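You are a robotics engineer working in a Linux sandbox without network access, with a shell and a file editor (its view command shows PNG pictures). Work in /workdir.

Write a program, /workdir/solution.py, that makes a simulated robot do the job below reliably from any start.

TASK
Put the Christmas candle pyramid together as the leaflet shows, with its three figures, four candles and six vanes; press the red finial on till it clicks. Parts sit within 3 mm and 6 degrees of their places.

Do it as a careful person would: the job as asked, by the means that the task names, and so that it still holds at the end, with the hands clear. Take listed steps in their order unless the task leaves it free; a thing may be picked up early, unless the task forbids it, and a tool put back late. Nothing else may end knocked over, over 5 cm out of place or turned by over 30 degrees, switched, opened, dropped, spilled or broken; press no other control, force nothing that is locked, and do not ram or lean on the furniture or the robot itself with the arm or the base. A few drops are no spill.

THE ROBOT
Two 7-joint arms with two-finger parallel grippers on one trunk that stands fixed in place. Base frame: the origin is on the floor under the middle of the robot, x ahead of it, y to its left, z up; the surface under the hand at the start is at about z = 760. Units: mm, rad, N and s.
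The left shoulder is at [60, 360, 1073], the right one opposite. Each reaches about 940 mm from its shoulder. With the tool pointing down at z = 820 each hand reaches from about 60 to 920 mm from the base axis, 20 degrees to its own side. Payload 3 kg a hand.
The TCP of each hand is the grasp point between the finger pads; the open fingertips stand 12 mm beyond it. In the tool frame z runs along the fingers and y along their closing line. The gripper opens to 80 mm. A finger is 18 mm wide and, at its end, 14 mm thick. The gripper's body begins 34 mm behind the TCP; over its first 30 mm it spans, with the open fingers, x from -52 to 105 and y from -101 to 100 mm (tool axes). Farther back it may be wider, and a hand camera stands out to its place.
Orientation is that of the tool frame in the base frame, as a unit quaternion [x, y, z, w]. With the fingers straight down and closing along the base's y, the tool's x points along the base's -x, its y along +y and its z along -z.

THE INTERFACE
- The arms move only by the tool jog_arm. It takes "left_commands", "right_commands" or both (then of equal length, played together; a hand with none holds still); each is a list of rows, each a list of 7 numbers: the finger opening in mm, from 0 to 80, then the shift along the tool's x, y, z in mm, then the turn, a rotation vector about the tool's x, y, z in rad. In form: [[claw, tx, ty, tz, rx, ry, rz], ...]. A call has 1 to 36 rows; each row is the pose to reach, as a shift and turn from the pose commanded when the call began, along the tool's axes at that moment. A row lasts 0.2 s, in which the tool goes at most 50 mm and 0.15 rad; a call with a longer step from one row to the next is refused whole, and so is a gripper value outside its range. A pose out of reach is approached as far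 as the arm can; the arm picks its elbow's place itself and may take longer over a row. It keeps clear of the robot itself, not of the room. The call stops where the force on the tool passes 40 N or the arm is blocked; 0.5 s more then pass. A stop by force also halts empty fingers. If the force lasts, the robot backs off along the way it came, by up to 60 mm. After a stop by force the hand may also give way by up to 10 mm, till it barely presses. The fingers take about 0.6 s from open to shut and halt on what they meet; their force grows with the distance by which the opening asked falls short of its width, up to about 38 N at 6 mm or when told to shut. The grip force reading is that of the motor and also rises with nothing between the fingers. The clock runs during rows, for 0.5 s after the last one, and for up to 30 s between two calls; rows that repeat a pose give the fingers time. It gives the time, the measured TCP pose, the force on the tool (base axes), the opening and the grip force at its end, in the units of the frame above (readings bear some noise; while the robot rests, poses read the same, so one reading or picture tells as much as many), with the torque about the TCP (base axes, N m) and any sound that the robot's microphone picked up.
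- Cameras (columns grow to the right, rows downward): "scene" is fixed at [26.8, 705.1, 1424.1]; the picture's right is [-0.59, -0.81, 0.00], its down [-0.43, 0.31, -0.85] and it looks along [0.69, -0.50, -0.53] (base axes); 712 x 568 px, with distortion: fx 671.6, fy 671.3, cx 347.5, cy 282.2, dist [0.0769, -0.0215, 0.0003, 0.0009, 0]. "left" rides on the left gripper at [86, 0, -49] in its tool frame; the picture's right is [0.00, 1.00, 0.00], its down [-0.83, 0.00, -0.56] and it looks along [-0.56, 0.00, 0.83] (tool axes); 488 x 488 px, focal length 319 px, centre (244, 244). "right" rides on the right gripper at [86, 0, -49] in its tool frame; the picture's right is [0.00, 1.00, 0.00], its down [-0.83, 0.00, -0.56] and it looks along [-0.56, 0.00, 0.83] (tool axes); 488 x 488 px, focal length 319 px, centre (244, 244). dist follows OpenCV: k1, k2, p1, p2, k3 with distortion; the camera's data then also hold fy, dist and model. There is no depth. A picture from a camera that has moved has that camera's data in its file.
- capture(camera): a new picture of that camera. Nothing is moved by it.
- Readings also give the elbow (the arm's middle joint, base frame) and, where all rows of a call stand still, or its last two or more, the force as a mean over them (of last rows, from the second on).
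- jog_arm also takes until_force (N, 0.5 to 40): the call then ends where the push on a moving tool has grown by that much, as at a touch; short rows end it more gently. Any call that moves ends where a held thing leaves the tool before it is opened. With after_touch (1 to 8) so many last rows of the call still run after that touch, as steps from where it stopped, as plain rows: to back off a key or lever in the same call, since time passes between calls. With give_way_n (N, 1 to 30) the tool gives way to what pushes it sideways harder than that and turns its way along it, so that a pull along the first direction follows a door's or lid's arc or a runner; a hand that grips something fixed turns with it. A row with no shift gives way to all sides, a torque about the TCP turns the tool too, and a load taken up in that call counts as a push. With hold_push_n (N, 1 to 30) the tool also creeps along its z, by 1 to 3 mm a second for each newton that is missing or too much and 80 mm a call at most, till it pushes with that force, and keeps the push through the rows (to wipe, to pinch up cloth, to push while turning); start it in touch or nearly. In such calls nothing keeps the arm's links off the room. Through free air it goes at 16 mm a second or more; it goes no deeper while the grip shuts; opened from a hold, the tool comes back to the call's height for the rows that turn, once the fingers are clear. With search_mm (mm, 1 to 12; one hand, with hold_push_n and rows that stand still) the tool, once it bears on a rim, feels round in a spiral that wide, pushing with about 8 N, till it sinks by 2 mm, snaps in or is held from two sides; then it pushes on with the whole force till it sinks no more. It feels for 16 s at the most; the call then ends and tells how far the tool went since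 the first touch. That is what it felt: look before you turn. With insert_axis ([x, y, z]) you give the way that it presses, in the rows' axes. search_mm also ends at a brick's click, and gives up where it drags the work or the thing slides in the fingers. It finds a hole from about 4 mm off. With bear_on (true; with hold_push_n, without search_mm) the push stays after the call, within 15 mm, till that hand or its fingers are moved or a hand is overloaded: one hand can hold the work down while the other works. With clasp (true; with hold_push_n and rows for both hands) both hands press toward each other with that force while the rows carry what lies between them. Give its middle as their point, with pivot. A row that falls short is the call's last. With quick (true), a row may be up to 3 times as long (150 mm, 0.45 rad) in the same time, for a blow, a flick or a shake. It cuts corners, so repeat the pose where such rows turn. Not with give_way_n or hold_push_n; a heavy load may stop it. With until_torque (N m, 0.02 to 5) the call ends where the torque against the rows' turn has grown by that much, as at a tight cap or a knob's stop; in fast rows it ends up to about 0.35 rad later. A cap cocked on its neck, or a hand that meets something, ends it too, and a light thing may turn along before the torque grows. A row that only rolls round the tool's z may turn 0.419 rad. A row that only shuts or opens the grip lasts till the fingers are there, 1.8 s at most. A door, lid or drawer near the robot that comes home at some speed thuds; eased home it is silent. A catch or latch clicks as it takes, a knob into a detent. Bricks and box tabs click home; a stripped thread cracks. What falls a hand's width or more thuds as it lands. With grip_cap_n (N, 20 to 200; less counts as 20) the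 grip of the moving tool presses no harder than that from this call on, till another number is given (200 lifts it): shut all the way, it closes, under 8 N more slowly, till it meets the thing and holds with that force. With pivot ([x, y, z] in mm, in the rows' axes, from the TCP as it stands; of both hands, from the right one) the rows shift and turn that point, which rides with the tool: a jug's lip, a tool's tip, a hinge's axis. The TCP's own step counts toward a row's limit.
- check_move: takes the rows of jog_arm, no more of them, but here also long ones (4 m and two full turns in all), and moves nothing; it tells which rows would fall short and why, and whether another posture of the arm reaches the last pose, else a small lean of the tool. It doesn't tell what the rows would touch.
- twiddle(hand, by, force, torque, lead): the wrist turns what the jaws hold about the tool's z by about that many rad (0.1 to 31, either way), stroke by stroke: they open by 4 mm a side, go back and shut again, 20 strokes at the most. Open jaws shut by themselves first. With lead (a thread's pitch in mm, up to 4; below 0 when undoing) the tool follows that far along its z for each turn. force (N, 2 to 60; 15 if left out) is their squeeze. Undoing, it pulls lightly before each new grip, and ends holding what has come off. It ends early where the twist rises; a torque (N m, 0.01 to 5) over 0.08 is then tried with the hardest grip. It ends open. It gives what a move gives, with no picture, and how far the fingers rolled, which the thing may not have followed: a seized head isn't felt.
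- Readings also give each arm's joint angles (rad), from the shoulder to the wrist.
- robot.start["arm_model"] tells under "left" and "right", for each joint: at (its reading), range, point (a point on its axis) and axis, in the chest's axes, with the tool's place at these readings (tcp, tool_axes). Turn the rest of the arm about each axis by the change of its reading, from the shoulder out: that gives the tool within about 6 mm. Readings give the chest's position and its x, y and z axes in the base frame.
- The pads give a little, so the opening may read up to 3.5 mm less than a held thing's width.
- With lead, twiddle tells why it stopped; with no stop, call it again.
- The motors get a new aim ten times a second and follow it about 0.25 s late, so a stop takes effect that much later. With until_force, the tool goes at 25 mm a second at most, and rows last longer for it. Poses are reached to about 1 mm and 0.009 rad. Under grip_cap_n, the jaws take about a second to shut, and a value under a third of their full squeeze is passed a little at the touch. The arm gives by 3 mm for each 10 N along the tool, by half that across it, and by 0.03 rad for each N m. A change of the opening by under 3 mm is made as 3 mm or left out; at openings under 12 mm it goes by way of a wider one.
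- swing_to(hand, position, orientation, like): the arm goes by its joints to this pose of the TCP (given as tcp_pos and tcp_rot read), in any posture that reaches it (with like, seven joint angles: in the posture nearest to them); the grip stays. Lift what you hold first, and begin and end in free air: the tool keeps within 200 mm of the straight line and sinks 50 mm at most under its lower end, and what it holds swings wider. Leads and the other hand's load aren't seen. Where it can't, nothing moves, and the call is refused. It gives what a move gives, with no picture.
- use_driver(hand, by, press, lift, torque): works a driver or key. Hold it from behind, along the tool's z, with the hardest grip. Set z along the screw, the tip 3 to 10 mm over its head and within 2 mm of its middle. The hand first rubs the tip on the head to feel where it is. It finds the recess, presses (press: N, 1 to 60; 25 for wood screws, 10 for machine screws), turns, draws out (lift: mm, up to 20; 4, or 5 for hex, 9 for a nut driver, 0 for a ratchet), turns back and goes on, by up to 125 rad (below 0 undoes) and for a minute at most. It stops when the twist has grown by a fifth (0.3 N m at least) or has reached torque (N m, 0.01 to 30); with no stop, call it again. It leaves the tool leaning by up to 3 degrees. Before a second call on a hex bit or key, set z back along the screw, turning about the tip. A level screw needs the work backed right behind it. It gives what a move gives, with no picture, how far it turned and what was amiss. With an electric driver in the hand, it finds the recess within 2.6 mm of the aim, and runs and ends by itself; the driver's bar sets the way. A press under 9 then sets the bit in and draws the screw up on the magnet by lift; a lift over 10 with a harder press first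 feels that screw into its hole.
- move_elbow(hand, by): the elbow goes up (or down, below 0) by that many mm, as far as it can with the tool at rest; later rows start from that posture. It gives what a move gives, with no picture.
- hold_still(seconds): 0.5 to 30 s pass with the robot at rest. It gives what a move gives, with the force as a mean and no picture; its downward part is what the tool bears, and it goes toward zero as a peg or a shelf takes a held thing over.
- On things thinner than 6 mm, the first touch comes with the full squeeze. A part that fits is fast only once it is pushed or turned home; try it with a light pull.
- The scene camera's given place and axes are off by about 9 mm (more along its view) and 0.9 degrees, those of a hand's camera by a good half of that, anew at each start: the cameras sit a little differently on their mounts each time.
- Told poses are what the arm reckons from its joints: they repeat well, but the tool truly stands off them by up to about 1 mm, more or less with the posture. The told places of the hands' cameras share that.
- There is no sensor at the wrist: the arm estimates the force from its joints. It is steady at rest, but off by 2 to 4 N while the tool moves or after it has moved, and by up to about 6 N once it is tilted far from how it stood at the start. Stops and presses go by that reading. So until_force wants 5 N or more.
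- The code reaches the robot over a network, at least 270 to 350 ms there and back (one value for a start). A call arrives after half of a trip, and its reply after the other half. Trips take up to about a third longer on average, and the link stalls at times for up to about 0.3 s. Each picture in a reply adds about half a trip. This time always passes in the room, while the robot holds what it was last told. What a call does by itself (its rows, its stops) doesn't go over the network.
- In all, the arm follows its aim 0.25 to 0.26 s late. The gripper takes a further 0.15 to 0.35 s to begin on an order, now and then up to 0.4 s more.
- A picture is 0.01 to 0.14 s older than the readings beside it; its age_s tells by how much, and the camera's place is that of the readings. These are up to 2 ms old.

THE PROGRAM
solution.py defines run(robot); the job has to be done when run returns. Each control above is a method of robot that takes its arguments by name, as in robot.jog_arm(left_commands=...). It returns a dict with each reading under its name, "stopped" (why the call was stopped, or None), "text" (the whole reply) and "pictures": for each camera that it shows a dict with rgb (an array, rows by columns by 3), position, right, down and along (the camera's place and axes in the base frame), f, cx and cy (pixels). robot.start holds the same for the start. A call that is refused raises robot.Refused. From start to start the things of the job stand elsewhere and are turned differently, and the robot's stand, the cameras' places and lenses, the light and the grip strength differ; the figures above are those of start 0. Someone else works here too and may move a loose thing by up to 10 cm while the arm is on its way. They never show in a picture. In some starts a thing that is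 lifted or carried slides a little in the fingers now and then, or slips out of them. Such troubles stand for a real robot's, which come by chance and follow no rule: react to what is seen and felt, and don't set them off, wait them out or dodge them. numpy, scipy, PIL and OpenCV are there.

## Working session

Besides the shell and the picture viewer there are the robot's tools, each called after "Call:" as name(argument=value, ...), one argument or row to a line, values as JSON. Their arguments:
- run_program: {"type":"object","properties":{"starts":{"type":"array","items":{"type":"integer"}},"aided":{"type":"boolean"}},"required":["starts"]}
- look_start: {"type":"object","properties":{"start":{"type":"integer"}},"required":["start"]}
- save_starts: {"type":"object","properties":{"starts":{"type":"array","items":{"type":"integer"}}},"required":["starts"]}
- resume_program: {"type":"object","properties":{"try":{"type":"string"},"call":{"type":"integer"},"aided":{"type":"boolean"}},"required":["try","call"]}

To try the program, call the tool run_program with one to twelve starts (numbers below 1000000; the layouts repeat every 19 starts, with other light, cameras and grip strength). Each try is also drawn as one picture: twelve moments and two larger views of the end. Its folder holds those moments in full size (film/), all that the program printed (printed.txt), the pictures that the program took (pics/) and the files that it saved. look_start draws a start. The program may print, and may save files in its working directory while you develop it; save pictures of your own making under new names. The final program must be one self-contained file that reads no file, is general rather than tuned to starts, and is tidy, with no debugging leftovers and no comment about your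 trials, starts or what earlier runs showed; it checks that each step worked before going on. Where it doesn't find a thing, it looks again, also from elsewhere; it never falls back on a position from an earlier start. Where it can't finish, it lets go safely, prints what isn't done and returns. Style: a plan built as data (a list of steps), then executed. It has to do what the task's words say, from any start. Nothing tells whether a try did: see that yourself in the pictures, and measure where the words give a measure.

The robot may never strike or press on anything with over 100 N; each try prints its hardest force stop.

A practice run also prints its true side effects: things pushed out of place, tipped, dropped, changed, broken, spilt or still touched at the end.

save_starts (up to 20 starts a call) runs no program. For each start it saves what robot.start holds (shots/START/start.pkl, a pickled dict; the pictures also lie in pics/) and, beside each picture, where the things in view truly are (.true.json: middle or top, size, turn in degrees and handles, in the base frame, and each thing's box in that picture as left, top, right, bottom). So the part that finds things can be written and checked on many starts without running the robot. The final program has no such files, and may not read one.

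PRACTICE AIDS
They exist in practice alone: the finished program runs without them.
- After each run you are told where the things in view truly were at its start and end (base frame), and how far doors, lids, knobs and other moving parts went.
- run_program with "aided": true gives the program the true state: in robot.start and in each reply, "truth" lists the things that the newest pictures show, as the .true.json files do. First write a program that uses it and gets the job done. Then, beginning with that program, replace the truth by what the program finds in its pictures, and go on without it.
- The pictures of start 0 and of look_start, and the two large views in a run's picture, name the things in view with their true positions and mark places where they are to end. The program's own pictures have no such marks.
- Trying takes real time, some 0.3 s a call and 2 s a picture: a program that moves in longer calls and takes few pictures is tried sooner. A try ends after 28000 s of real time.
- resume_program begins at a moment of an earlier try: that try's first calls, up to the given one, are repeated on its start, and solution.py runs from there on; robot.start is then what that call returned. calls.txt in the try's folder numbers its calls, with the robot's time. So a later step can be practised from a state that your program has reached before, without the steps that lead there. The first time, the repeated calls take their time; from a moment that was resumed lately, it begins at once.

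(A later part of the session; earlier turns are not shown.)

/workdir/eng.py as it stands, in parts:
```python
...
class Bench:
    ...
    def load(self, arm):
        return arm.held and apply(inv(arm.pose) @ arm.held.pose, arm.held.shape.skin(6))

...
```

```bash
cd /workdir && cat src/c_parts.py src/g_survey.py
```

```text
# ---------------------------------------------------------------- the kit, each part upright in its own frame

TABLE = 760.0
LOOSE = (2, 2, 0.6, 1.5, 1.5, 3)


class Kind:
    """A sort of thing: its shape, the colours at some of its points, how it can rest, and how it can be gripped.

    likenesses are the turns that leave it looking the same, and spins those that it may have in its seat; heights
    are those over the table at which it may rest, and lays the ways in which it stays put when it is set down.
    The tool that puts it in should lean no more than lean."""

    def __init__(self, name, shape, marks, rests=(np.eye(4),), spins=(np.eye(4),), grips=(), heights=(0, 10),
                 border=(), likenesses=None, lays=(np.eye(4),), lean=180):
        self.name, self.shape, self.spins, self.grips, self.heights = name, shape, list(spins), list(grips), heights
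        self.likenesses, self.round = likenesses or self.spins, len(spins) >= len(ROUND)
        self.marks = [(colour, np.array(points, float).reshape(-1, 3)) for colour, points in marks]
        self.rests, self.lays = ([shift(0, 0, -apply(pose, shape._prepare().corners)[:, 2].min()) @ pose for pose in poses]
                                 for poses in (rests, lays))
        self.border, self.lean = border, lean
        self.colours = {colour for colours, _ in marks for colour in colours.split()}


class Grip:
    """The tool's pose in a part's frame, the part's width between the pads, and how much the grip is disliked.

    Pads that meet a part askew have to span more than that width; settled is the pose once they have squared it up."""

    def __init__(self, pose, width, cost=0.0, span=None, settled=None):
        self.pose, self.width, self.cost, self.span = pose, width, cost, span or width
        self.settled = pose if settled is None else settled


def pinches(frame, width, tilts, cost=0.0, turns=(0,), offsets=(0,)):
    """Grips that close along the frame's y, with the pads' middle at its origin or short of it by an offset."""
    return [Grip(frame @ turn('z', yaw) @ turn('y', 180 + tilt) @ shift(0, 0, -3.5 - offset), width,
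                 cost + abs(tilt) / 60 + offset / 4) for yaw in turns for tilt in tilts for offset in offsets]


class Thing:
    """A thing of some kind, on its parent (another thing or a hand) or else loose in the room.

    Pictures may correct its pose by its slack, along and about the axes of its pivot. It counts as seen where more
    than its plainness of its edges match. Its misses are the holds with which something has gone wrong."""

    def __init__(self, kind, pose):
        self.kind, self.shape, self.plainness, self.misses = kind, kind.shape._prepare(), 0.47, []
        self.put(None, pose)

    def put(self, parent, pose, pivot=None, slack=LOOSE):
        pivot = shift(*apply(pose, self.shape.middle)) if pivot is None else pivot
        self.parent, self.slack = parent, slack
        self.play, self.rest = Guess(inv(parent.pose) @ pivot if parent else pivot), Guess(inv(pivot) @ pose)

    @property
    def chain(self):
        return (self.parent.chain if self.parent else []) + [self.play, self.rest]

    @property
    def pose(self):
        return chained(self.chain)

    @property
    def middle(self):
        return apply(self.pose, self.shape.middle)


def plate(outline, low, high):
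    """A flat piece of which only the upper rim shows well."""
    return Shape([], prism(outline, low, high).solids) + hole(outline, high)


def mirrored(half):
    return np.array([(x, -y) for x, y in half] + half[::-1], float)


def ring_of(count, radius, first=0.0, z=0.0):
    return [pose[:3, 3] for pose in around(count, radius, first, z)]


def axis_points(*heights):
    return [(0, 0, z) for z in heights]


UPRIGHT, LYING, UPTURNED = np.eye(4), turn('y', 90), turn('x', 180)
ON_EDGE = [turn('y', -8) @ turn('x', roll) for roll in (90, -90)]
ROUND = around(36, 0)
SLIGHT, STEEP = range(-40, 41, 10), range(-90, 91, 10)

CUPS = around(4, 93.5, 45, 19)
PILLAR_HOLES = around(2, 78, 0, 18)
RECESSES = around(3, 40, -90, 11)
SLOTS = around(6, 30, 0, 17)
BLADE, FLAT = shift(0, 0, 11.6) @ turn('x', 30), turn('x', 90) @ turn('y', 90)
FOOT = lathe([(13, 0), (13, 8)], 24)
PILLAR_HALF = [(3.8, 0), (5, 1.2), (5, 11), (10, 11), (10, 22), (6.6, 27), (7.8, 36), (7.8, 62), (7, 72)]
BEAR_SIDE = np.array([(-13.2, 8), (-7.5, 8), (-6.3, 15), (2.3, 15), (3.2, 8), (8.3, 8), (9, 19.5), (16.5, 21.3),
                      (17.5, 23.5), (11.5, 31), (3.8, 32), (-10.5, 31), (-15, 27), (-15.8, 18.5)])
BEAR_BODY = Shape(prism(BEAR_SIDE, -6, 6).edges, [prism(BEAR_SIDE[piece], -6, 6).solids[0] for piece in (
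    [0, 1, 2, 13], [3, 4, 5, 6], [2, 3, 6, 9, 10, 11, 12, 13], [6, 7, 8, 9])])
BOARD = turn('y', 27.8)

MAT = Kind('mat', plate(rectangle(269.6, 319.8, 16.2), 0, 10),
           [('grey', at_height(np.vstack([rectangle(250, 300), rectangle(258, 120), rectangle(100, 308)]), 10))],
           spins=around(2, 0), heights=(0,))
LEAFLET = Kind('leaflet', box(0, 3, -210.5, 210.5, 0, 297).at(BOARD),
               [('grey white', apply(BOARD, [(0, y, 7) for y in (0, -205, -100, 100, 205)]
                                    + [(0, y, z) for y in (-206, 206) for z in (50, 100)]))], heights=(0,),
               border=[(-6, y, 0) for y in (-150, -75, 0, 75, 150)] + [(2, y, 5) for y in (-222, 222)])
PIN_RACK = Kind('pin rack', prism(rectangle(30.3, 304), 0, 13.5),
                [('pale', [(x, y, 13.5) for x in (-11, 11) for y in range(-148, 149, 37)])],
                spins=around(2, 0), heights=(10,))
VANE_RACK = Kind('vane rack', prism(rectangle(28, 301), 0, 15.5),
                 [('brown', [(x, y, 15.5) for x in (-10, 10) for y in (-146, -102, -51, 0, 51, 102, 146)])],
                 spins=around(2, 0), heights=(10,))
BASE = Kind('base', plate(circle(115, 96), 0, 18) + hole(circle(5.3), 0).copies(PILLAR_HOLES)
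            + lathe([(16.1, 18), (16.1, 22), (7.3, 22), (6.3, 21), (6.3, 18)])
            + lathe([(16.9, -1), (16.9, 0), (10.5, 0), (10.5, 14), (8.6, 14), (7.4, 12.8), (7.4, 0)]).copies(CUPS),
            [('brass', ring_of(4, 11, 0, 21)), ('brass', ring_of(4, 105, 45, 21) + ring_of(4, 82, 45, 21)),
             ('dark', ring_of(2, 78, 0, 18))], spins=around(2, 0), heights=(0,))
TURNTABLE = Kind('turntable', lathe([(60.1, 0), (60.1, 11)], 64) + hole(circle(13.45), 0).copies(RECESSES)
                 + lathe([(11.5, 11), (11.5, 30), (7.4, 30), (6.4, 29), (6.4, 11)]) + hole(circle(6.4), 0, -1),
                 [('dark', axis_points(29)), ('white', ring_of(12, 56, 0, 11))], likenesses=around(3, 0),
                 grips=pinches(shift(0, 0, 22), 23, SLIGHT, turns=range(0, 360, 15)))
SPINDLE = Kind('spindle', lathe([(4.8, 0), (6, 1.2), (6, 172), (4, 172), (4, 207), (3, 208)], 24),
               [('brass', axis_points(100, 20, 45, 70, 130, 165, 185, 204))], [UPRIGHT, LYING], ROUND,
               pinches(shift(0, 0, 183), 8, SLIGHT) + pinches(shift(0, 0, 155), 12, STEEP)
               + pinches(shift(0, 0, 100), 12, STEEP, 0.5), lays=[LYING])
SPRUCE = Kind('spruce', FOOT + lathe([(14.1, 13), (9.7, 29), (12.1, 29), (7, 44), (9.1, 44), (0.7, 66)], 24),
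              [('green', axis_points(32, 46, 58) + ring_of(4, 9, 0, 19))], [UPRIGHT, turn('y', 92)], ROUND,
              pinches(shift(0, 0, 32), 23.5, STEEP) + pinches(shift(0, 0, 17.5), 27.5, STEEP, 0.5))
BEAR = Kind('bear', FOOT + BEAR_BODY.at(turn('x', 90)),
            [('brown', [(x, 0, z) for x, z in ((-3, 22), (-10, 26), (6, 26), (14, 24))]),
             ('brown table', [(x, 0, 29) for x in (0, -10, 9)]),
             ('pale', [(x, y, 6) for x in (0, -5, 5) for y in (-10, 10)]),
             ('pale', [(x, y, 6) for x in (0, -5, 5) for y in (-10, 10)])],
            [UPRIGHT, turn('x', 105), turn('x', -105)],
            grips=pinches(shift(-2, 0, 23), 12, STEEP, turns=(0, 180))
            + pinches(shift(0.9, 0, 24), 33.2, range(-60, 61, 10), 1.0, turns=(90, 270))
            + pinches(shift(0, 0, 3) @ turn('z', 90), 26, range(60, 301, 15), 0.5, turns=(0, 180)))
PILLAR = Kind('pillar', lathe(PILLAR_HALF + [(9, 76)] + [(radius, 152 - z) for radius, z in PILLAR_HALF[::-1]], 24),
              [('pale', axis_points(76, 18, 45, 105, 135, 148))], [UPRIGHT, LYING],
              ROUND + [spin @ shift(0, 0, 152) @ UPTURNED for spin in ROUND],
              pinches(shift(0, 0, 135.5), 20, SLIGHT) + pinches(shift(0, 0, 103), 15.5, STEEP),
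              heights=(0, 13), lays=[LYING])
BEAM = Kind('beam', prism(rectangle(188.5, 28, 12), 0, 12) + sum(
    (hole(circle(6.6), z, facing) + hole(circle(5.4), z, facing).copies(around(2, 78))
     for z, facing in ((12, 1), (0, -1))), Shape()),
    [('dark', [(x, 0, 12) for x in (0, -78, 78)]),
     ('brown', [(x, y, 12) for x in (-88, -55, -20, 20, 55, 88) for y in (-8, 8)])],
    spins=around(2, 0) + [spin @ shift(0, 0, 12) @ UPTURNED for spin in around(2, 0)], heights=(0, 5, 10),
    grips=sum((pinches(shift(x, 0, 11), 28, SLIGHT, abs(x) / 50) for x in range(-60, 61, 15)), []))
CANDLE = Kind('candle', lathe([(7, 0), (7, 68), (2, 75)], 24) + Shape([], box(-1, 1, -1, 1, 75, 83).solids),
              [('red', axis_points(40, 17, 28, 55, 70))], [UPRIGHT, LYING], ROUND,
              pinches(shift(0, 0, 58), 14, STEEP, offsets=(0, 4)) + pinches(shift(0, 0, 34), 14, STEEP, 0.5)
              + pinches(shift(0, 0, 64), 14, (-80, 80), 1.0, turns=(0, 2.5, 5, 7.5), offsets=(5.3,)),
              lays=[UPRIGHT, LYING])
HUB = Kind('hub', lathe([(42.1, 0), (42.1, 17)], 48) + lathe([(10, 17), (10, 26)]) + hole(circle(4.2), 26)
           + hole(circle(4.2), 0, -1) + hole(rectangle(12.4, 6.5), 0).copies(SLOTS),
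           [('dark', ring_of(6, 30, 0, 17)), ('brown', ring_of(6, 37, 30, 17) + ring_of(6, 18, 0, 17))],
           spins=around(6, 0), heights=(0, 5, 10),
           grips=pinches(shift(0, 0, 28), 20, SLIGHT, turns=range(0, 60, 15))
           + pinches(shift(30, 0, 8.5) @ FLAT, 17, (-30, 0, 30), 2.0, turns=(0, 180)))
VANE = Kind('vane', box(-7.7, 10.8, -5.95, 5.95, 0, 18.1) + box(-5.85, 5.85, -2.9, 2.9, -14.7, 0)
            + prism(mirrored([(10.8, 5.5), (63.5, 18.4), (69.5, 18.15), (74.5, 14.4), (78.4, 9.5), (81.4, 3)]),
                    -0.95, 0.95).at(BLADE),
            [('pale', [(1.5, 0, 12), (-5, 0, 15), (-4, 0, 3), (0, 0, -11)]),
             ('pale', apply(BLADE, [(25, 0, 0), (45, -9, 0), (45, 9, 0), (65, -13, 0), (65, 13, 0), (77, 0, 0)]))],
            [UPRIGHT] + ON_EDGE + [turn('x', 160), turn('x', -30)],
            grips=pinches(shift(0.5, 0, 11.5), 11.9, STEEP, turns=(0, 180))
            + pinches(shift(5, 0, 12), 11.9, SLIGHT, 0.3, (0, 180))
            + sum((pinches(shift(0, 0, 1.7) @ turn('x', roll), 32.8, range(-50, 51, 10), turns=(0, 180),
                           offsets=(3.5, 5.5)) for roll in (90, -90)), [])
            + pinches(BLADE @ shift(48) @ FLAT, 1.9, (0,), turns=(0, 180))
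            + pinches(BLADE @ shift(58) @ FLAT, 1.9, range(-120, 121, 15), 0.5, (0, 180)), lays=ON_EDGE)
FINIAL = Kind('finial', lathe([(9.45, 0), (9.45, 20), (4.5, 28), (1, 36)], 24) + hole(circle(4), 0, -1),
              [('red', axis_points(12, 22, 30) + ring_of(4, 6, 0, 4))],
              [LYING, turn('y', 60), turn('y', 112), UPRIGHT], ROUND,
              pinches(shift(0, 0, 18), 18.9, range(-20, 21, 10), -0.8, offsets=(3.5,))
              + pinches(shift(0, 0, 18), 18.9, (30, 40, 50, 60, -30, -40, -50, -60), offsets=(0, 3.5))
              + sum((pinches(shift(0, 0, z) @ turn('y', side), 18.9, range(-50, 51, 10), 0.5, offsets=(1.5,))
                     for z in (-2, 8) for side in (90, -90)), []), lays=[UPRIGHT, LYING], lean=20)


# ---------------------------------------------------------------- calibrating the cameras and surveying the table

NEAR, FAR = 535, 1030
LEFT_KIT = [(TURNTABLE, 1), (CANDLE, 4), (PILLAR, 2), (SPINDLE, 1), (SPRUCE, 2), (BEAR, 1)]
LEFT_SPOTS = [(620, 100, 0), (650, 260, 0), (650, 420, 0), (760, 460, 0), (850, 400, 90), (850, 380, 90), (850, 250, 40)]
RIGHT_SPOTS = [(620, -100, 0), (650, -260, 0), (650, -420, 0), (760, -470, 0), (880, -400, 0), (880, -230, 0),
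               (760, -300, 0), (760, -200, 0)]
WHOLE_HALF = [(x, y, TABLE) for x, y in ((630, -60), (630, -280), (630, -500), (850, -500), (850, -300), (850, -120))]
RIGHT_KIT = [(HUB, 1), (BEAM, 1), (VANE, 6), (FINIAL, 1)]


def own_pads(pictures):
    return [(picture, PAD, chain) for picture in pictures for shape, chain in picture.hands
            if shape is FINGER and chain[0] is picture.chain[0]]


def calibrate_on_pads(arm, pictures):
    """Finds the camera's place on the hand, and its colour cast, from the open fingers in its pictures."""
    offsets = np.mgrid[-15:15.1:0.8, -15:15.1:0.8, -27:27.1:1.5].reshape(3, -1).T.astype(np.float32)
    arm.mount.pose, scores = CAMERA, 0
    for picture, shape, chain in own_pads(pictures):
        points, _, normals = visible_edges(picture, shape, chain, 60)
        slopes = np.dstack(np.gradient(np.log(cv2.GaussianBlur(picture.rgb.mean(2), (0, 0), 1.0) + 30))[::-1])
        seen = apply(inv(picture.pose) @ chained(chain), points).astype(np.float32)
        found = [picture.sample(picture.pixels(seen - part[:, None]), slopes) for part in np.array_split(offsets, 4)]
        scores = scores + np.minimum(np.abs((np.vstack(found) * normals).sum(-1)), 0.1).mean(1)
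    arm.mount.pose = CAMERA @ shift(*offsets[scores.argmax()])
    shanks = [apply(pose, (x, 7, z)) for pose in finger_poses(arm.width) for x in (-5, -2, 2, 5) for z in (-10, -12)]
    colours = np.vstack([picture.sample(picture.project(apply(chained(picture.chain[:-1]), shanks))[None])[0]
                         for picture in pictures])
    arm.cast[:2] = np.median(log_colours(colours), axis=0)[:2] - (-0.065, 0.075)


def calibrate_on_base(arm, base, pictures, slack):
    """Refines the camera's place and axes so that all its views of the base agree; gives the share that matches."""
    for count in range(1, len(pictures) + 1):
        arm.mount.trust((1.5, 0.7))
        arm.bias.trust((1.5, 0.01))
        base.play.trust(slack)
        for picture in pictures:
            picture.chain[0].trust((0.4, 0.03))
        shares, _ = fit([(picture, base.shape, base.chain) for picture in pictures[:count]] + own_pads(pictures[:2]),
                        (10, 8, 6, 4, 3, 2, 1.5))
    for guess in [arm.mount, arm.bias, base.play] + [picture.chain[0] for picture in pictures]:
        guess.trust(None)
    spots = apply(base.pose, ring_of(24, 35, 0, 18) + ring_of(24, 60, 0, 18))
    wood = np.median([log_colours(picture.sample(picture.project(spots)[None])) for picture in pictures], axis=(0, 1, 2))
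    arm.cast += (wood - (0.415, -0.22, 4.38) - arm.cast) * (0.5, 0.5, 0.8)
    return shares[:len(pictures)].min()


def square_round(middle, half):
    return np.add(middle, at_height(rectangle(2 * half, 2 * half), 0))


def take_in(bench, pictures, things):
    """Adds things to the bench, and to what the pictures show."""
    bench.things += things
    for picture in pictures:
        picture.covers = picture.covers + [(thing.shape, thing.chain) for thing in things]


def find_base(bench):
    """Finds the base and calibrates both cameras on it; gives the pictures that this took."""
    left, right = bench.arms
    pictures = []
    for arm in (right, left):
        first = bench.look(arm)
        bench.park(arm)
        calibrate_on_pads(arm, [first, bench.look(arm)])
    for y in (50, 300, -150):
        pictures += bench.look_round(left, square_round((780, y, TABLE), 100), 450, 1)
        for base in candidates(BASE, pictures, [], (NEAR, -600), (FAR, 600))[:1]:
            if base.score > 0.3:
                views = bench.look_round(left, square_round(base.middle, 80), 280, 4)
                if calibrate_on_base(left, base, views, (10, 10, 0.05, 0.01, 0.01, 5)) > 0.4:
                    bench.park(left)
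                    more = bench.look_round(right, square_round(base.middle, 80), 280, 4)
                    if calibrate_on_base(right, base, more, (0.5, 0.5, 0.05, 0.01, 0.01, 0.1)) < 0.4:
                        raise Trouble('the right camera could not be calibrated')
                    base.put(None, base.pose, slack=(0.2, 0.2, 0.02, 0.01, 0.01, 0.05))
                    take_in(bench, pictures + views + more, [base])
                    return pictures + views + more
    raise Trouble('the base was not found')


def look_closer(bench, point, half=40, span=200, count=2, but=()):
    """Pictures of a place, by the arm that is nearer to it if that one can get there."""
    arms = sorted(bench.arms, key=lambda arm: (bool(arm.held), np.linalg.norm(point - SHOULDER * mirror(arm.side)[:3])))
    for arm in arms:
        with contextlib.suppress(Trouble):
            return bench.look_round(arm, square_round(point, half), span, count, but)
    return []


def sweep(bench, pictures, arm, spots):
    """Looks at each of the spots, from where it has not been seen yet."""
    for spot in spots:
        with contextlib.suppress(Trouble):
            earlier = [picture.pose for picture in pictures if picture.shows(spot, 450)]
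            bench.watch(arm, square_round(spot, 80), 300, earlier[-4:], elevation=55 - (spot[2] - TABLE) / 4)
            pictures.append(bench.look(arm))
    bench.park(arm)


def seek(bench, pictures, kind, count, low, high, heights=None):
    """Adds so many things of a kind between two corners to the bench.

    It looks closer at what is doubtful, and all over the table again for what is missing."""
    found, inspected, sweeps = [], [np.zeros(3)], 0
    while len(found) < count:
        things = candidates(kind, pictures, bench.things, low, high, count - len(found), heights)
        bar = max([SURE] + [thing.score + 0.05 for thing in things[count - len(found):]])
        fresh = [thing for thing in things if np.linalg.norm(inspected - thing.middle, axis=1).min() > 30]
        sure = [thing for thing in things[:count - len(found)] if thing.score > (bar if thing in fresh else LIKELY)]
        doubtful = [thing for thing in fresh if thing.score > DOUBTFUL][:2]
        take_in(bench, pictures, sure)
        found += sure
        if sure:
            continue
        if doubtful and len(inspected) < 5 * (sweeps + 1):
            for thing in doubtful:
                pictures += look_closer(bench, thing.middle, thing.shape.radius, max(200, 2 * thing.shape.radius))
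                inspected.append(thing.middle)
        elif sweeps < 2:
            low, high, sweeps = np.minimum(low, (NEAR, -650)), np.maximum(high, (FAR, 750)), sweeps + 1
            for arm in bench.arms:
                sweep(bench, pictures, arm, np.array(WHOLE_HALF) * mirror(arm.side)[:3])
        else:
            raise Trouble(f'a {kind.name} was not found')
    return found


def seek_tray(bench, pictures, rack, offset, low, high):
    """Adds a mat to the bench, and the rack that stands on it so far from its middle."""
    (mat,) = seek(bench, pictures, MAT, 1, low, high)
    pose, share = max((settle(rack, mat.pose @ spin @ shift(offset, 0, 10), pictures) for spin in MAT.spins),
                      key=lambda found: found[1])
    if share > 0.2:
        take_in(bench, pictures, [Thing(rack, pose)])
    else:
        seek(bench, pictures, rack, 1, low, high)


def take_stock(bench, pictures):
    y = bench.all_of(BASE)[0].middle[1]
    seek(bench, pictures, LEAFLET, 1, (850, y - 300), (1200, y + 300))
    for tray, kit, corners in (((VANE_RACK, 22), RIGHT_KIT, ((NEAR, y - 600), (FAR, y + 150))),
                               ((PIN_RACK, 98), LEFT_KIT, ((NEAR, y - 100), (FAR, y + 600)))):
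        seek_tray(bench, pictures, *tray, *corners)
        for kind, count in kit:
            seek(bench, pictures, kind, count, *corners)


def survey(bench):
    """Finds all the parts and what holds them."""
    pictures = find_base(bench)
    for arm, spots in zip(bench.arms[::-1], (RIGHT_SPOTS, LEFT_SPOTS)):
        sweep(bench, pictures, arm, np.add(spots, (0, bench.all_of(BASE)[0].middle[1], TABLE)))
    take_stock(bench, pictures)
    bench.fixed.remove(UNSEEN)
    colour_maps.cache_clear()
```

```bash
cd /workdir && grep -n -E "PRINT|STOP|REFUSED" runs/027_start70/log.txt | cut -c1-220 | head -50; echo; awk '$1>=612 && $1<=634' runs/027_start70/log.txt | cut -c1-230; sed -n 620,634p runs/027_start70/calls.txt | cut -c1-500; ls runs/027_start70 runs/027_start70/film
```

```text
63:  75   171s     l swing_to   tcp [706.1 226.8 840.3] F [-1.5  1.8 -0.2] w 0.0 STOP stopped (left hand): the held thing left the tool; the commanded pose is now the measured one
64:  75   171s PRINT put a turntable on the base: the turntable is not where it was
278: 297   593s     l jog_arm 10 {'until_force': 7} tcp [770.   97.8 916.2] F [-1.6  2.7 -0.2] w 18.9 STOP stopped in row 7 (left hand): the force on the tool changed by as much as was asked; the commanded pose now lies 
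587: 630  1236s     l swing_to   tcp [747.9 178.3 968.8] F [-2.1  4.4  6. ] w 16.2 STOP stopped (left hand): the force on the tool passed its limit at 45 N (the readings are from after the stop); the commanded pose is no
588: 630  1236s PRINT put a vane on the hub: the left arm did not arrive: stopped (left hand): the force on the tool passed its limit at 45 N (the readings are from after the stop); the commanded pose is now the measured
617: 663  1285s PRINT put a vane on the hub: the vane is not where it was
644: 686  1348s PRINT put a vane on the hub: the fingers stopped 4 mm short and 25 mm wide at the vane
665: 699  1380s     r swing_to   tcp [631.7 162.6 953.8] F [-0.3 -0.4  6.7] w 25.4 STOP stopped (right hand): the force on the tool passed its limit at 44 N (the readings are from after the stop); the commanded pose is n
666: 699  1380s PRINT put a vane on the hub: the right arm did not arrive: stopped (right hand): the force on the tool passed its limit at 44 N (the readings are from after the stop); the commanded pose is now the measur
672: 704  1388s PRINT put a vane on the hub: the vane is not where it was
687: 717  1419s     r jog_arm 6 {'until_force': 6} tcp [592.2 -77.5 781.3] F [ 0.  -2.6  1. ] w 25.4 STOP stopped in row 6 (right hand): the force on the tool changed by as much as was asked; the commanded pose now lies 
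733: 769  1512s PRINT put a vane on the hub: the vane is not where it was
752: 783  1556s PRINT put a vane on the hub: the vane is not where it was
825: 889  1912s PRINT put a vane on the hub: the vane is not where it was
846: 909  1960s PRINT put a vane on the hub: the vane is not where it was
866: 928  2005s PRINT put a vane on the hub: the vane is not where it was
886: 947  2052s PRINT put a vane on the hub: the vane is not where it was
907: 967  2098s PRINT put a vane on the hub: the vane is not where it was
929: 988  2149s PRINT put a vane on the hub: the vane is not where it was
949:1007  2196s PRINT put a vane on the hub: the vane is not where it was
966:1019  2226s PRINT put a vane on the hub: the vane is not where it was
988:1040  2283s PRINT put a vane on the hub: the vane is not where it was
1009:1060  2336s PRINT put a vane on the hub: the vane is not where it was
1031:1081  2384s PRINT put a vane on the hub: the vane is not where it was
1054:1105  2441s PRINT put a vane on the hub: the vane is not where it was
1055:1105  2441s PRINT FAILED at step 14 Trouble('it could not put a vane on the hub')
1056:1105  2441s PRINT calls 1105 sim 2441.0 real 3663 cpu 636 MB 459

 612  1197s   track vane  0.69 n12 in hand [-0.3  -0.13 -0.31  0.08  0.06 -0.64] on host [ -30.02    0.02   35.22   -0.01   -0.71 -179.95]
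 613  1204s     l jog_arm 11 {'until_force': 7} tcp [782.3 109.2 966.5] F [-4.3  1.4  0.1] w 1.4 
 615  1204s   track vane  0.73 n2 in hand [-0.49 -0.09 -0.13  0.15  0.29 -0.94] on host [-29.77   0.04  16.79  -0.48   0.55 179.73]
 616  1208s     l jog_arm 9  tcp [773.3 175.8 977.1] F [-4.5  2.7  0.5] w 18.4 
 618  1208s   track vane  0.75 n2 [774.78  48.42 954.88] yaw 83.7 tilt 2.6 on host [ -30.48   -0.16   17.35    3.52    0.22 -178.19]
 618  1208s choose NONE ['[ 615.48 -224.75  777.06] yaw 31.0 tilt 74.9', '[ 794.23 -147.64  776.92] yaw -114.4 tilt 75.9']
 618  1208s choose NONE ['[ 615.48 -224.75  777.06] yaw 31.0 tilt 74.9', '[ 794.23 -147.64  776.92] yaw -114.4 tilt 75.9']
 618  1208s choose NONE ['[ 615.48 -224.75  777.06] yaw 31.0 tilt 74.9', '[ 794.23 -147.64  776.92] yaw -114.4 tilt 75.9']
 618  1208s choose NONE ['[ 615.48 -224.75  777.06] yaw 31.0 tilt 74.9', '[ 794.23 -147.64  776.92] yaw -114.4 tilt 75.9']
 618  1208s choose NONE ['[ 615.48 -224.75  777.06] yaw 31.0 tilt 74.9', '[ 794.23 -147.64  776.92] yaw -114.4 tilt 75.9']
 618  1208s choose NONE ['[ 615.48 -224.75  777.06] yaw 31.0 tilt 74.9', '[ 794.23 -147.64  776.92] yaw -114.4 tilt 75.9']
 618  1208s choose_any ('r[w2 o27 at [ 60 -14   6] lean 43 az 248]', '[ 615.48 -224.75  777.06] yaw 31.0 tilt 74.9', 'span 11 skew 26 cost 2.4')
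 619  1214s     r swing_to   tcp [ 713.4 -129.9  985.9] F [ 0.5 -1.5  0.7] w 28.4 
 620  1216s     r swing_to   tcp [ 648.3 -232.4  842. ] F [ 1.1 -2.6  0.7] w 28.4 
 621  1216s   track vane  0.84 n2 [ 615.77 -227.57  776.11] yaw 30.9 tilt 75.3
 622  1218s     r jog_arm 6  tcp [ 659.4 -209.2  811.3] F [ 1.1 -2.9  1. ] w 28.4 
 623  1218s   track vane  0.83 n2 [ 615.5  -227.45  775.84] yaw 31.2 tilt 75.1
 624  1221s     r jog_arm 5 {'until_force': 10} tcp [ 664.7 -194.8  793.6] F [ 0.2 -2.7  1.6] w 28.4 
 625  1222s     r jog_arm 1  tcp [ 666.1 -194.8  798.8] F [ 0.5 -1.1 11.6] w 1.1 
 626  1224s     r jog_arm 7  tcp [ 664.5 -193.1  834. ] F [ 1.6 -3.5  0.4] w 1.1 
 627  1224s   track vane  0.67 n13 in hand [-1.29  0.56 -1.73  0.49 10.19 -0.77]
 627  1224s choose vane cost 6.9 [ 626.02 -232.72  802.22] yaw 37.6 tilt 97.9 inhand => l[w12 o28 at [ 4  0 15] lean 85 az 52] -> l[w12 o22 at [ 4  0 15] lean 10 az 141]
 628  1233s     r swing_to   tcp [520.4  61.3 879.8] F [-0.9 -3.2 -1.1] w 1.1 
 629  1234s     r swing_to   tcp [589.5  61.3 879.6] F [-1.9 -3.   0. ] w 1.1 
 630  1236s     l swing_to   tcp [747.9 178.3 968.8] F [-2.1  4.4  6. ] w 16.2 STOP stopped (left hand): the force on the tool passed its limit at 45 N (the readings are from after the stop); the commanded pose is now the measured
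 630  1236s PRINT put a vane on the hub: the left arm did not arrive: stopped (left hand): the force on the tool passed its limit at 45 N (the readings are from after the stop); the commanded pose is now the measured one
 630  1236s choose vane cost 7.1 [543.78 100.61 899.54] yaw -46.2 tilt 89.9 inhand => l[w12 o28 at [ 4  0 15] lean 45 az 47] -> l[w12 o22 at [ 4  0 15] lean 10 az 141]
 631  1239s     r swing_to   tcp [ 445.1  -23.1 1045.3] F [ 0.5 -1.7  0.5] w 1.1 
 632  1241s     r swing_to   tcp [639.9 -59.1 991. ] F [-1.2 -2.1  1.8] w 1.1 
 633  1243s     l swing_to   tcp [ 623.9   50.  1026.2] F [-3.2  1.5 -1. ] w 14.6 
 634  1246s     l swing_to   tcp [ 635.7  -42.1 1078.5] F [-4.2  2.1 -0.7] w 14.6 
620 1215.5 s swing_to
621 1215.9 s capture
622 1218.2 s jog_arm
623 1218.5 s capture
624 1220.7 s jog_arm
625 1222.2 s jog_arm
626 1224.4 s jog_arm
627 1224.8 s capture
628 1232.7 s swing_to
629 1234.1 s swing_to
630 1235.6 s swing_to
631 1238.6 s swing_to
632 1241.0 s swing_to
633 1243.4 s swing_to
634 1245.5 s swing_to
runs/027_start70:
calls.txt
ck00.pkl
ck01.pkl
ck02.pkl
ck03.pkl
ck04.pkl
ck05.pkl
ck06.pkl
ck07.pkl
ck08.pkl
ck09.pkl
ck10.pkl
ck11.pkl
ck12.pkl
ck13.pkl
ck14.pkl
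film
film.png
last.pkl
last.png
log.txt
pics
printed.txt
solution.py
step00.png
step01.png
step02.png
step03.png
step04.png
step05.png
step06.png
step07.png
step08.png
step09.png
step10.png
step11.png
step12.png
step13.png
survey.pkl
survey.png

runs/027_start70/film:
00_0s.png
01_60s.png
02_114s.png
03_226s.png
04_359s.png
05_554s.png
06_856s.png
07_1059s.png
08_1309s.png
09_1613s.png
10_1984s.png
11_2442s.png
```

```bash
cd /workdir && cat tmp/sw.py; cat devlib.py; cat pk.py; cat p2.py; cat ed.py
```

```text
import sys; sys.path.insert(0,'.')
from devlib import *
import solution as S
class Stop(Exception): pass
for s,k in ((58,18),(59,19),(60,21),(67,16)):
    bench,_=restore(f'runs/023_start{s}/last.pkl')
    def swing(arm,joints,pose):
        o=bench.other(arm)
        print(s,arm.side,'from',arm.joints,arm.pose[:3,3],'\n   to',joints,pose[:3,3],'\n   other',o.joints,o.pose[:3,3])
        sp=Space(arm_bodies(o.side,o.joints,o.pose,o.width)); room=Space(bench.bodies())
        for f in np.linspace(0,1,9):
            q=arm.joints+f*(joints-arm.joints); T,c,r=links(arm.side,q)
            line=arm.pose[:3,3]+f*(pose[:3,3]-arm.pose[:3,3])
            print('   %.2f'%f,T[:3,3],'off line %.0f'%np.linalg.norm(T[:3,3]-line),'other arm %.0f hand %.0f'%(sp.gap(c,r,200),sp.hand_gap(T,arm.width,True,200)),'room arm %.0f hand %.0f'%(room.gap(c,r,200),room.hand_gap(T,arm.width,True,200)),'elbow',c[0].round(),'wrist',c[8].round(), 'min z of hand %.0f'%apply(T,KNUCKLES)[:,2].min())
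        raise Stop
    Arm.swing=swing
    try: PLAN[k].advance(bench)
    except Stop: pass
from solution import *
import json,glob,sys
def survey_of(run):
    bench,taken=restore(f'runs/{run}/survey.pkl')
    for p in taken: p.rgb=p.rgb.astype('f4')
    return bench,taken
def truth(s):
    d={}
    for f in glob.glob(f'shots/{s%19}/pics/*.true.json'):
        for t in json.load(open(f))['things']: d[(t['name'],tuple(t['centre']))]=t
    return list(d.values())
def wire(shape):
    E=[]
    for s in shape.solids:
        h=ConvexHull(s)
        for i,nb in enumerate(h.neighbors):
            for j in nb:
                if j>i and h.equations[i,:3]@h.equations[j,:3]<.9999:
                    a,b=[v for v in h.simplices[i] if v in h.simplices[j]]; E.append(np.r_[s[a],s[b],h.equations[i,:3],h.equations[j,:3],0])
    return Shape(E)
"""python pk.py RUN NAME first last [cols] -> tmp/a.png: tiles of a step sheet"""
import sys,cv2,numpy as np
im=cv2.imread(f'runs/{sys.argv[1]}/{sys.argv[2]}.png'); T=[im[i:i+390,j:j+390] for i in range(0,im.shape[0],390) for j in range(0,im.shape[1],390)]
T=[t for t in T if t.any()]; print(len(T)); T=T[int(sys.argv[3]):int(sys.argv[4]) or None]; c=int(sys.argv[5]) if len(sys.argv)>5 else 4
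T+=[T[0]*0]*(-len(T)%c); cv2.imwrite('tmp/a.png',np.vstack([np.hstack(T[i:i+c]) for i in range(0,len(T),c)]))
"""Runs PLAN offline on a detected world with ideal actions."""
from devlib import *
import solution as S
out=[]
def hold_(h): h.arm.chain=[Guess(h.tool@inv(h.arm.bias.pose)),h.arm.bias]; h.arm.width=h.grip.width-1; h.arm.held=h.thing; h.thing.put(h.arm,h.arm.pose@inv(h.grip.settled))
def pick(bench,h): out.append('(%d,%d t%d) '%(*h.thing.middle[:2],tilt_of(h.thing.pose))+desc(h)+(' ROUGH skew %d'%angle_between(h.grip.pose,h.grip.settled) if h.grip not in h.thing.kind.grips else '')); hold_(h)
def hand_over(bench,g,t): out.append('=> '+desc(t)); g.arm.held=None; hold_(t)
def put_down(bench,h): out.append('DOWN (%d,%d t%d)'%(*h.pose[:2,3],tilt_of(h.pose))); h.arm.held=None; h.thing.put(None,h.pose)
def place(bench,h,step,host):
    d=h.pose[:3,3]-bench.things[0].middle; z=h.tool[:3,2]
    out.append('-> az%d lean %d/%d o%d'%(np.degrees(np.arctan2(d[1],d[0]))%360,np.degrees(np.arccos(np.clip(-z[2],-1,1))),np.degrees(np.arctan2(-z[1],-z[0]))%360,h.opening-h.grip.width)); h.arm.held=None
    seat=min(step.seats,key=lambda s:np.linalg.norm(apply(host.pose@s,h.thing.shape.middle)-apply(h.pose,h.thing.shape.middle))); h.thing.put(host,host.pose@seat)
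def turn_by(bench,host,deg):
    h,arc=choose_crank(bench,host,deg); out.append('CRANK %d '%deg+desc(h)); host.put(host.parent,host.pose@turn('z',deg))
for f in (pick,hand_over,put_down,place,turn_by): setattr(S,f.__name__,f)
def simulate(bench,only=(),short=False):
    for step in PLAN:
      if isinstance(step,LookOver): break
      while True:
        t=time.time(); out.clear(); put=isinstance(step,Put); n=put and len(step.free_seats(bench))
        try:
            if only and step.kind.name not in only: raise Trouble('skip')
            for _ in range(9):
                if step.advance(bench) or put and len(step.free_seats(bench))<n: break
            else: raise Trouble('LOOP')
        except Trouble as e:
            out.append('FAIL '+str(e))
            if put:
                th=([a.held for a in bench.arms if a.held]+[x for x in bench.all_of(step.kind) if not x.parent])[0]; out.append(pp(th.pose))
                th.put(bench.all_of(step.host)[0],step.free_seats(bench)[-1])
                for a in bench.arms: a.held=None
        line=' '.join(out)
        if out and 'skip' not in line and not (short and len(out)==2 and 'FAIL' not in line): print('%-9s %2.0fs'%(step.kind.name,time.time()-t),line,flush=True)
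        if not put or not step.free_seats(bench): break
def set_down(bench,arm): out.append('SETDOWN')
S.set_down=set_down
if __name__=='__main__':
  for s in [a for a in sys.argv[1:] if a[0].isdigit()]:
    bench=restore(f'tmp/bench{s}.pkl' if s.isdigit() else f'runs/{s}/ck00.pkl'); bench=bench[0] if type(bench) is tuple else bench
    for t in bench.things: t.put(None,grounded(t.kind,min((t.pose@l for l in t.kind.likenesses),key=lambda p:angle_between(p,FACING))))
    print('start',s,'by',round(bench.things[0].middle[1])); simulate(bench,[a for a in sys.argv[1:] if a[0].isalpha()],'-s' in sys.argv)
def sub(p,a,b):
    s=open('src/'+p).read(); assert s.count(a)==1,(p,a,s.count(a)); open('src/'+p,'w').write(s.replace(a,b))
def between(p,a,b,new):
    s=open('src/'+p).read(); i=s.index(a); j=s.index(b,i) if b else len(s); open('src/'+p,'w').write(s[:i]+new+s[j:])
```

```bash
cd /workdir && ls runs/027_start70/pics | awk -F_ '$1>=612 && $1<=670' | tr '\n' ' '; ls runs/027_start70/pics | tail -3; cat runs/027_start70/printed.txt | head -20; python -c "
import cv2,numpy as np
a=[cv2.imread('runs/027_start70/film/'+n) for n in ('07_1059s.png','08_1309s.png')]
print(a[0].shape); cv2.imwrite('tmp/a.png',np.hstack(a))"
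```

```text
614_right.json 614_right.png 619_right.json 619_right.png 620_left.json 620_left.png 622_right.json 622_right.png 623_left.json 623_left.png 626_right.json 626_right.png 627_left.json 627_left.png 629_right.json 629_right.png 630_left.json 630_left.png 632_right.json 632_right.png 633_left.json 633_left.png 637_right.json 637_right.png 639_right.json 639_right.png 643_right.json 643_right.png 649_right.json 649_right.png 650_left.json 650_left.png 652_left.json 652_left.png 656_left.json 656_left.png 662_left.json 662_left.png 663_right.json 663_right.png 665_left.json 665_left.png 666_right.json 666_right.png 668_left.json 668_left.png 669_right.json 669_right.png 996_left.png
998_left.json
998_left.png
put a turntable on the base: the turntable is not where it was
put a vane on the hub: the left arm did not arrive: stopped (left hand): the force on the tool passed its limit at 45 N (the readings are from after the stop); the commanded pose is now the measured one
put a vane on the hub: the vane is not where it was
put a vane on the hub: the fingers stopped 4 mm short and 25 mm wide at the vane
put a vane on the hub: the right arm did not arrive: stopped (right hand): the force on the tool passed its limit at 44 N (the readings are from after the stop); the commanded pose is now the measured one
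put a vane on the hub: the vane is not where it was
put a vane on the hub: the vane is not where it was
put a vane on the hub: the vane is not where it was
put a vane on the hub: the vane is not where it was
put a vane on the hub: the vane is not where it was
put a vane on the hub: the vane is not where it was
put a vane on the hub: the vane is not where it was
put a vane on the hub: the vane is not where it was
put a vane on the hub: the vane is not where it was
put a vane on the hub: the vane is not where it was
put a vane on the hub: the vane is not where it was
put a vane on the hub: the vane is not where it was
put a vane on the hub: the vane is not where it was
put a vane on the hub: the vane is not where it was
put a vane on the hub: the vane is not where it was
(400, 640, 3)
```

View /workdir/tmp/a.png

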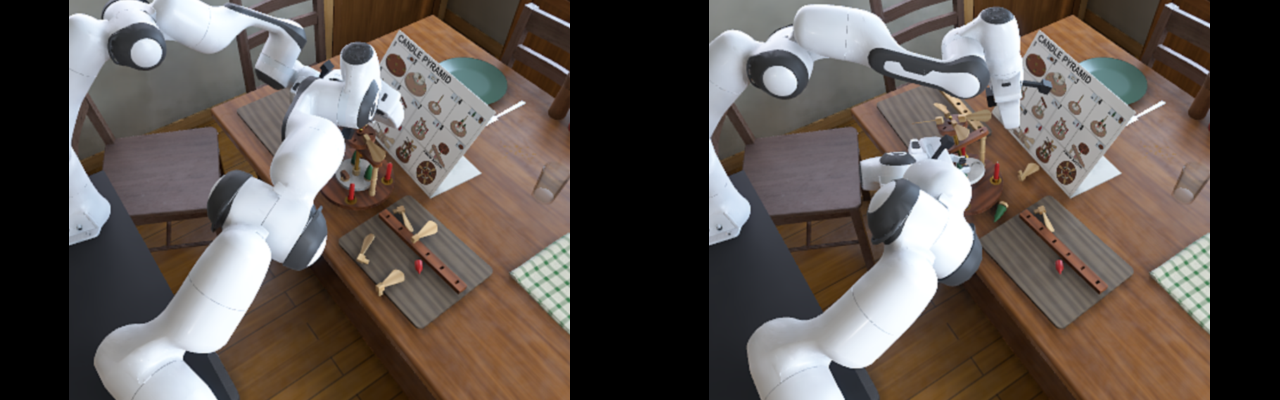

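```bash
cd /workdir && cat runs/027_start70/pics/633_left.json; echo; awk '$1>=634 && $1<=665' runs/027_start70/log.txt | cut -c1-200; python -c "
import cv2,numpy as np
a=[cv2.imread('runs/027_start70/pics/'+n+'.png') for n in ('632_right','633_left','643_right','649_right','650_left','652_left')]
cv2.imwrite('tmp/a.png',np.vstack([np.hstack(a[:3]),np.hstack(a[3:])]))"
```

```text
{"position": [588.9, 84.7, 990.9], "right": [-0.4983, -0.867, -0.0055], "down": [-0.1381, 0.0857, -0.9868], "along": [0.8559, -0.491, -0.1624], "f": 318.8, "cx": 244.0, "cy": 244.0, "age_s": 0.029}
 634  1246s     l swing_to   tcp [ 635.7  -42.1 1078.5] F [-4.2  2.1 -0.7] w 14.6 
 636  1246s   track vane  0.68 n3 in hand [-1.78  0.32  1.77 -0.5   1.73  0.13]
 637  1249s     l jog_arm 5  tcp [ 625.5  -60.4 1060.1] F [-1.8  1.8 -0.1] w 27.5 
 638  1249s   track vane  0.69 n3 in hand [-1.76  0.39  1.74 -0.06  1.88  0.49]
 639  1252s     l jog_arm 5 {'until_force': 10} tcp [ 615.3  -72.1 1044.4] F [-2.3  2.2  0.7] w 27.5 
 640  1253s     l jog_arm 1  tcp [ 615.4  -71.9 1044.6] F [-2.4  2.   0.6] w 11.1 
 641  1256s     r jog_arm 10  tcp [ 653.8 -134.7  990.6] F [-1.3 -1.1  2.6] w 18.1 
 642  1256s   track vane  0.78 n2 in hand [ 0.78 -0.    0.43  0.34  0.02  0.09]
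 642  1256s choose vane cost 2.7 [ 604.74  -83.19 1037.32] yaw 54.3 tilt 51.8 inhand  -> l[w12 o18 at [ 4  0 16] lean 10 az 139]
 643  1259s     l swing_to   tcp [ 615.1  -26.2 1132.6] F [-3.5  1.5 -0.5] w 11.1 
 644  1261s     l swing_to   tcp [ 752.3   19.6 1038.4] F [-2.7  2.5  0.6] w 11.1 
 645  1263s     r swing_to   tcp [ 726.7 -111.2 1053. ] F [-0.3 -2.3  1.8] w 18.1 
 646  1265s     r swing_to   tcp [ 818.7 -122.5  997.4] F [-0.8 -2.2  1.1] w 18.1 
 648  1265s   track vane  0.74 n2 in hand [ 0.88 -0.06  0.3   0.56  0.08  0.11] on host [ -0.02 -19.76  84.62   0.02   0.66  57.6 ]
 649  1270s     l jog_arm 17 {'until_force': 10} tcp [797.    0.1 990. ] F [-0.8  3.3  0.3] w 11.1 
 651  1270s   track vane  0.75 n2 in hand [ 0.91 -0.05  0.18  0.49 -0.06  0.06] on host [16.27 25.55 35.76  0.18  0.33 57.92]
 652  1273s     l jog_arm 4 {'until_force': 10} tcp [797.1   1.9 989.7] F [-1.2  0.6 -0.3] w 11.1 
 654  1273s   track vane  0.77 n2 in hand [ 0.91 -0.07  0.2   0.54 -0.01  0.09] on host [15.69 26.04 34.74  0.01  0.4  59.61]
 655  1276s     l jog_arm 4 {'until_force': 10} tcp [797.7   3.2 990.3] F [-2.2  1.5  0.2] w 11.1 
 657  1276s   track vane  0.74 n2 in hand [ 0.91 -0.06  0.17  0.62 -0.01  0.09] on host [14.68 25.88 35.57 -0.09 -0.3  59.64]
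 658  1281s     l jog_arm 11 {'until_force': 7} tcp [797.6   3.1 970.8] F [-1.7  2.1  3. ] w 11.1 
 660  1281s   track vane  0.76 n2 in hand [ 0.91 -0.05  0.23  0.7   0.12  0.12] on host [15.   26.39 15.72  0.04 -0.22 60.36]
 661  1285s     l jog_arm 8  tcp [ 789.2    9.7 1025.8] F [-2.1  2.2 -0.8] w 18.1  heard: thud
 663  1285s   track vane LOST 0.15 n12 [795.72   3.8  954.33] yaw -32.5 tilt 1.3 on host [15.   26.39 15.72  0.04 -0.22 60.36]
 663  1285s PRINT put a vane on the hub: the vane is not where it was
 665  1296s     r swing_to   tcp [830.2 -97.7 997.6] F [-0.6 -1.6  0.5] w 18.1 
```

View /workdir/tmp/a.png

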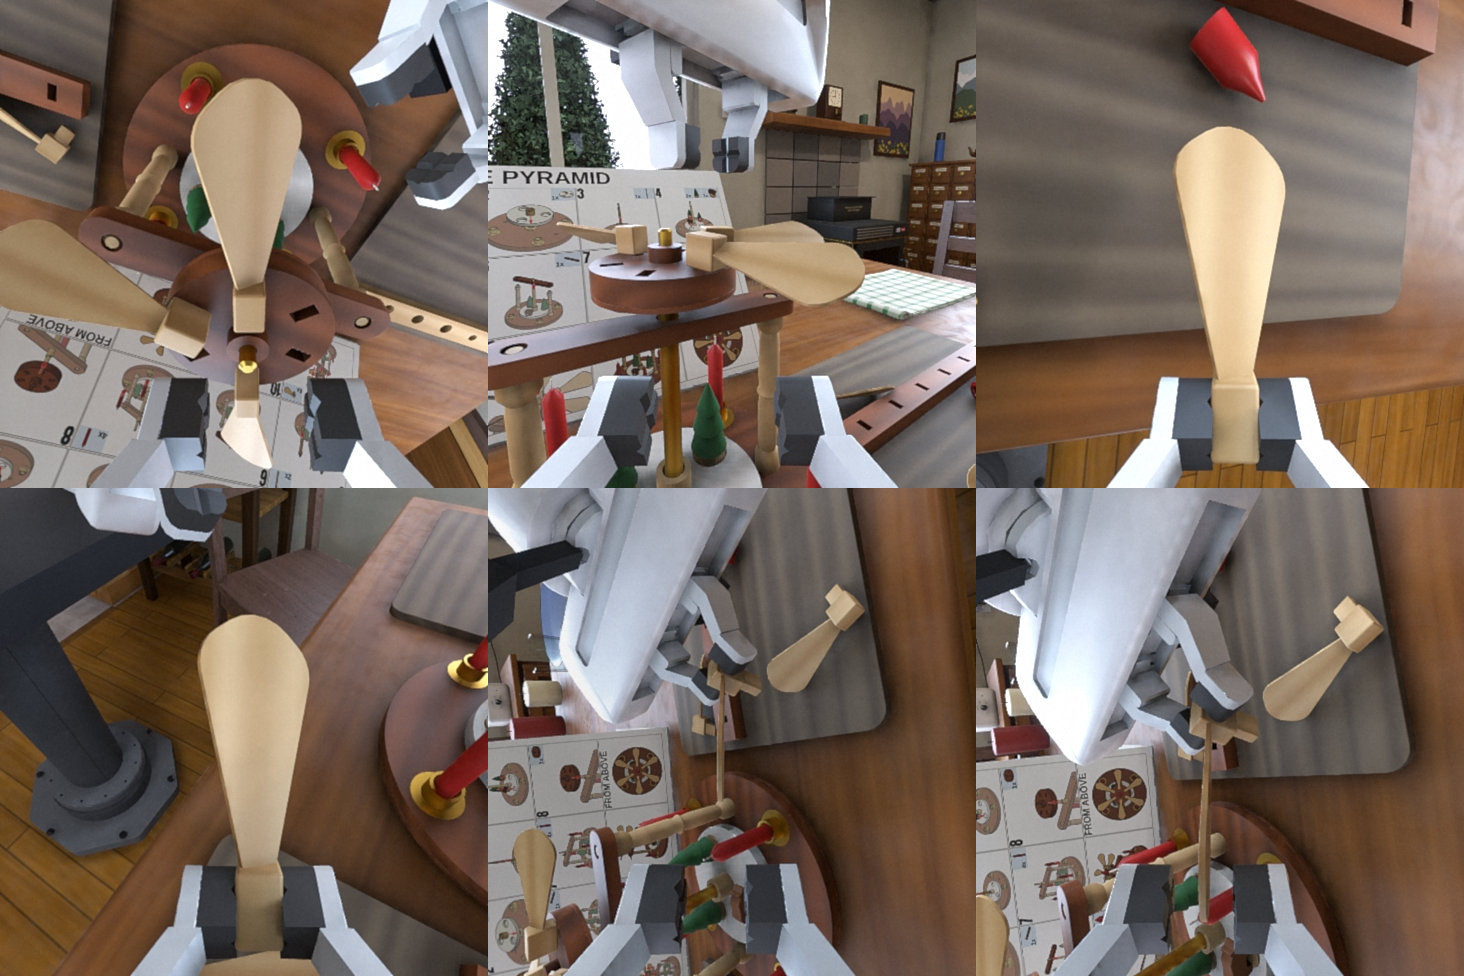

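```bash
cd /workdir && cat > tmp/pl.py <<'E'
"""python tmp/pl.py RUN c0 c1 : pictures taken between calls c0..c1 -> tmp/a.png"""
import sys,json,glob,os,cv2,numpy as np
run,c0,c1=sys.argv[1],int(sys.argv[2]),int(sys.argv[3]); cols=int(sys.argv[4]) if len(sys.argv)>4 else 4
caps=[int(l.split()[0]) for l in open(f'runs/{run}/calls.txt') if l.split() and l.split()[0].isdigit() and 'capture' in l]
fs=sorted(glob.glob(f'runs/{run}/pics/*.png'),key=lambda f:int(os.path.basename(f).split('_')[0]))
fs=[f for f in fs if not os.path.basename(f).startswith('000')]
print(len(caps),len(fs))
T=[]
for c,f in zip(caps[::-1],fs[::-1]):
    if c0<=c<=c1:
        im=cv2.imread(f); cv2.putText(im,'%d %s'%(c,os.path.basename(f)),(4,18),0,.6,(0,255,255),2); T.insert(0,cv2.resize(im,(1560//cols,1560//cols)) if cols>3 else im); print(c,f,json.load(open(f[:-3]+'json'))['position'])
T+=[T[0]*0]*(-len(T)%cols); cv2.imwrite('tmp/a.png',np.vstack([np.hstack(T[i:i+cols]) for i in range(0,len(T),cols)]))
E
python tmp/pl.py 027_start70 614 650
```

```text
507 507
650 runs/027_start70/pics/705_left.png [859.1, -43.1, 1054.7]
648 runs/027_start70/pics/703_right.png [900.2, -180.0, 1003.0]
647 runs/027_start70/pics/702_left.png [813.0, -26.2, 1102.5]
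642 runs/027_start70/pics/697_left.png [677.7, 2.2, 1024.7]
638 runs/027_start70/pics/693_left.png [688.3, 13.9, 1040.5]
636 runs/027_start70/pics/691_left.png [704.8, 24.7, 1054.1]
635 runs/027_start70/pics/690_right.png [691.2, -100.8, 916.4]
627 runs/027_start70/pics/681_right.png [713.6, -191.8, 919.8]
623 runs/027_start70/pics/677_right.png [707.6, -207.8, 897.7]
621 runs/027_start70/pics/675_right.png [697.2, -231.6, 927.9]
618 runs/027_start70/pics/672_right.png [630.9, 24.4, 1037.6]
617 runs/027_start70/pics/671_left.png [694.1, 211.7, 1024.7]
615 runs/027_start70/pics/669_right.png [630.8, 24.5, 1037.6]
614 runs/027_start70/pics/668_left.png [703.0, 145.0, 1014.2]
```

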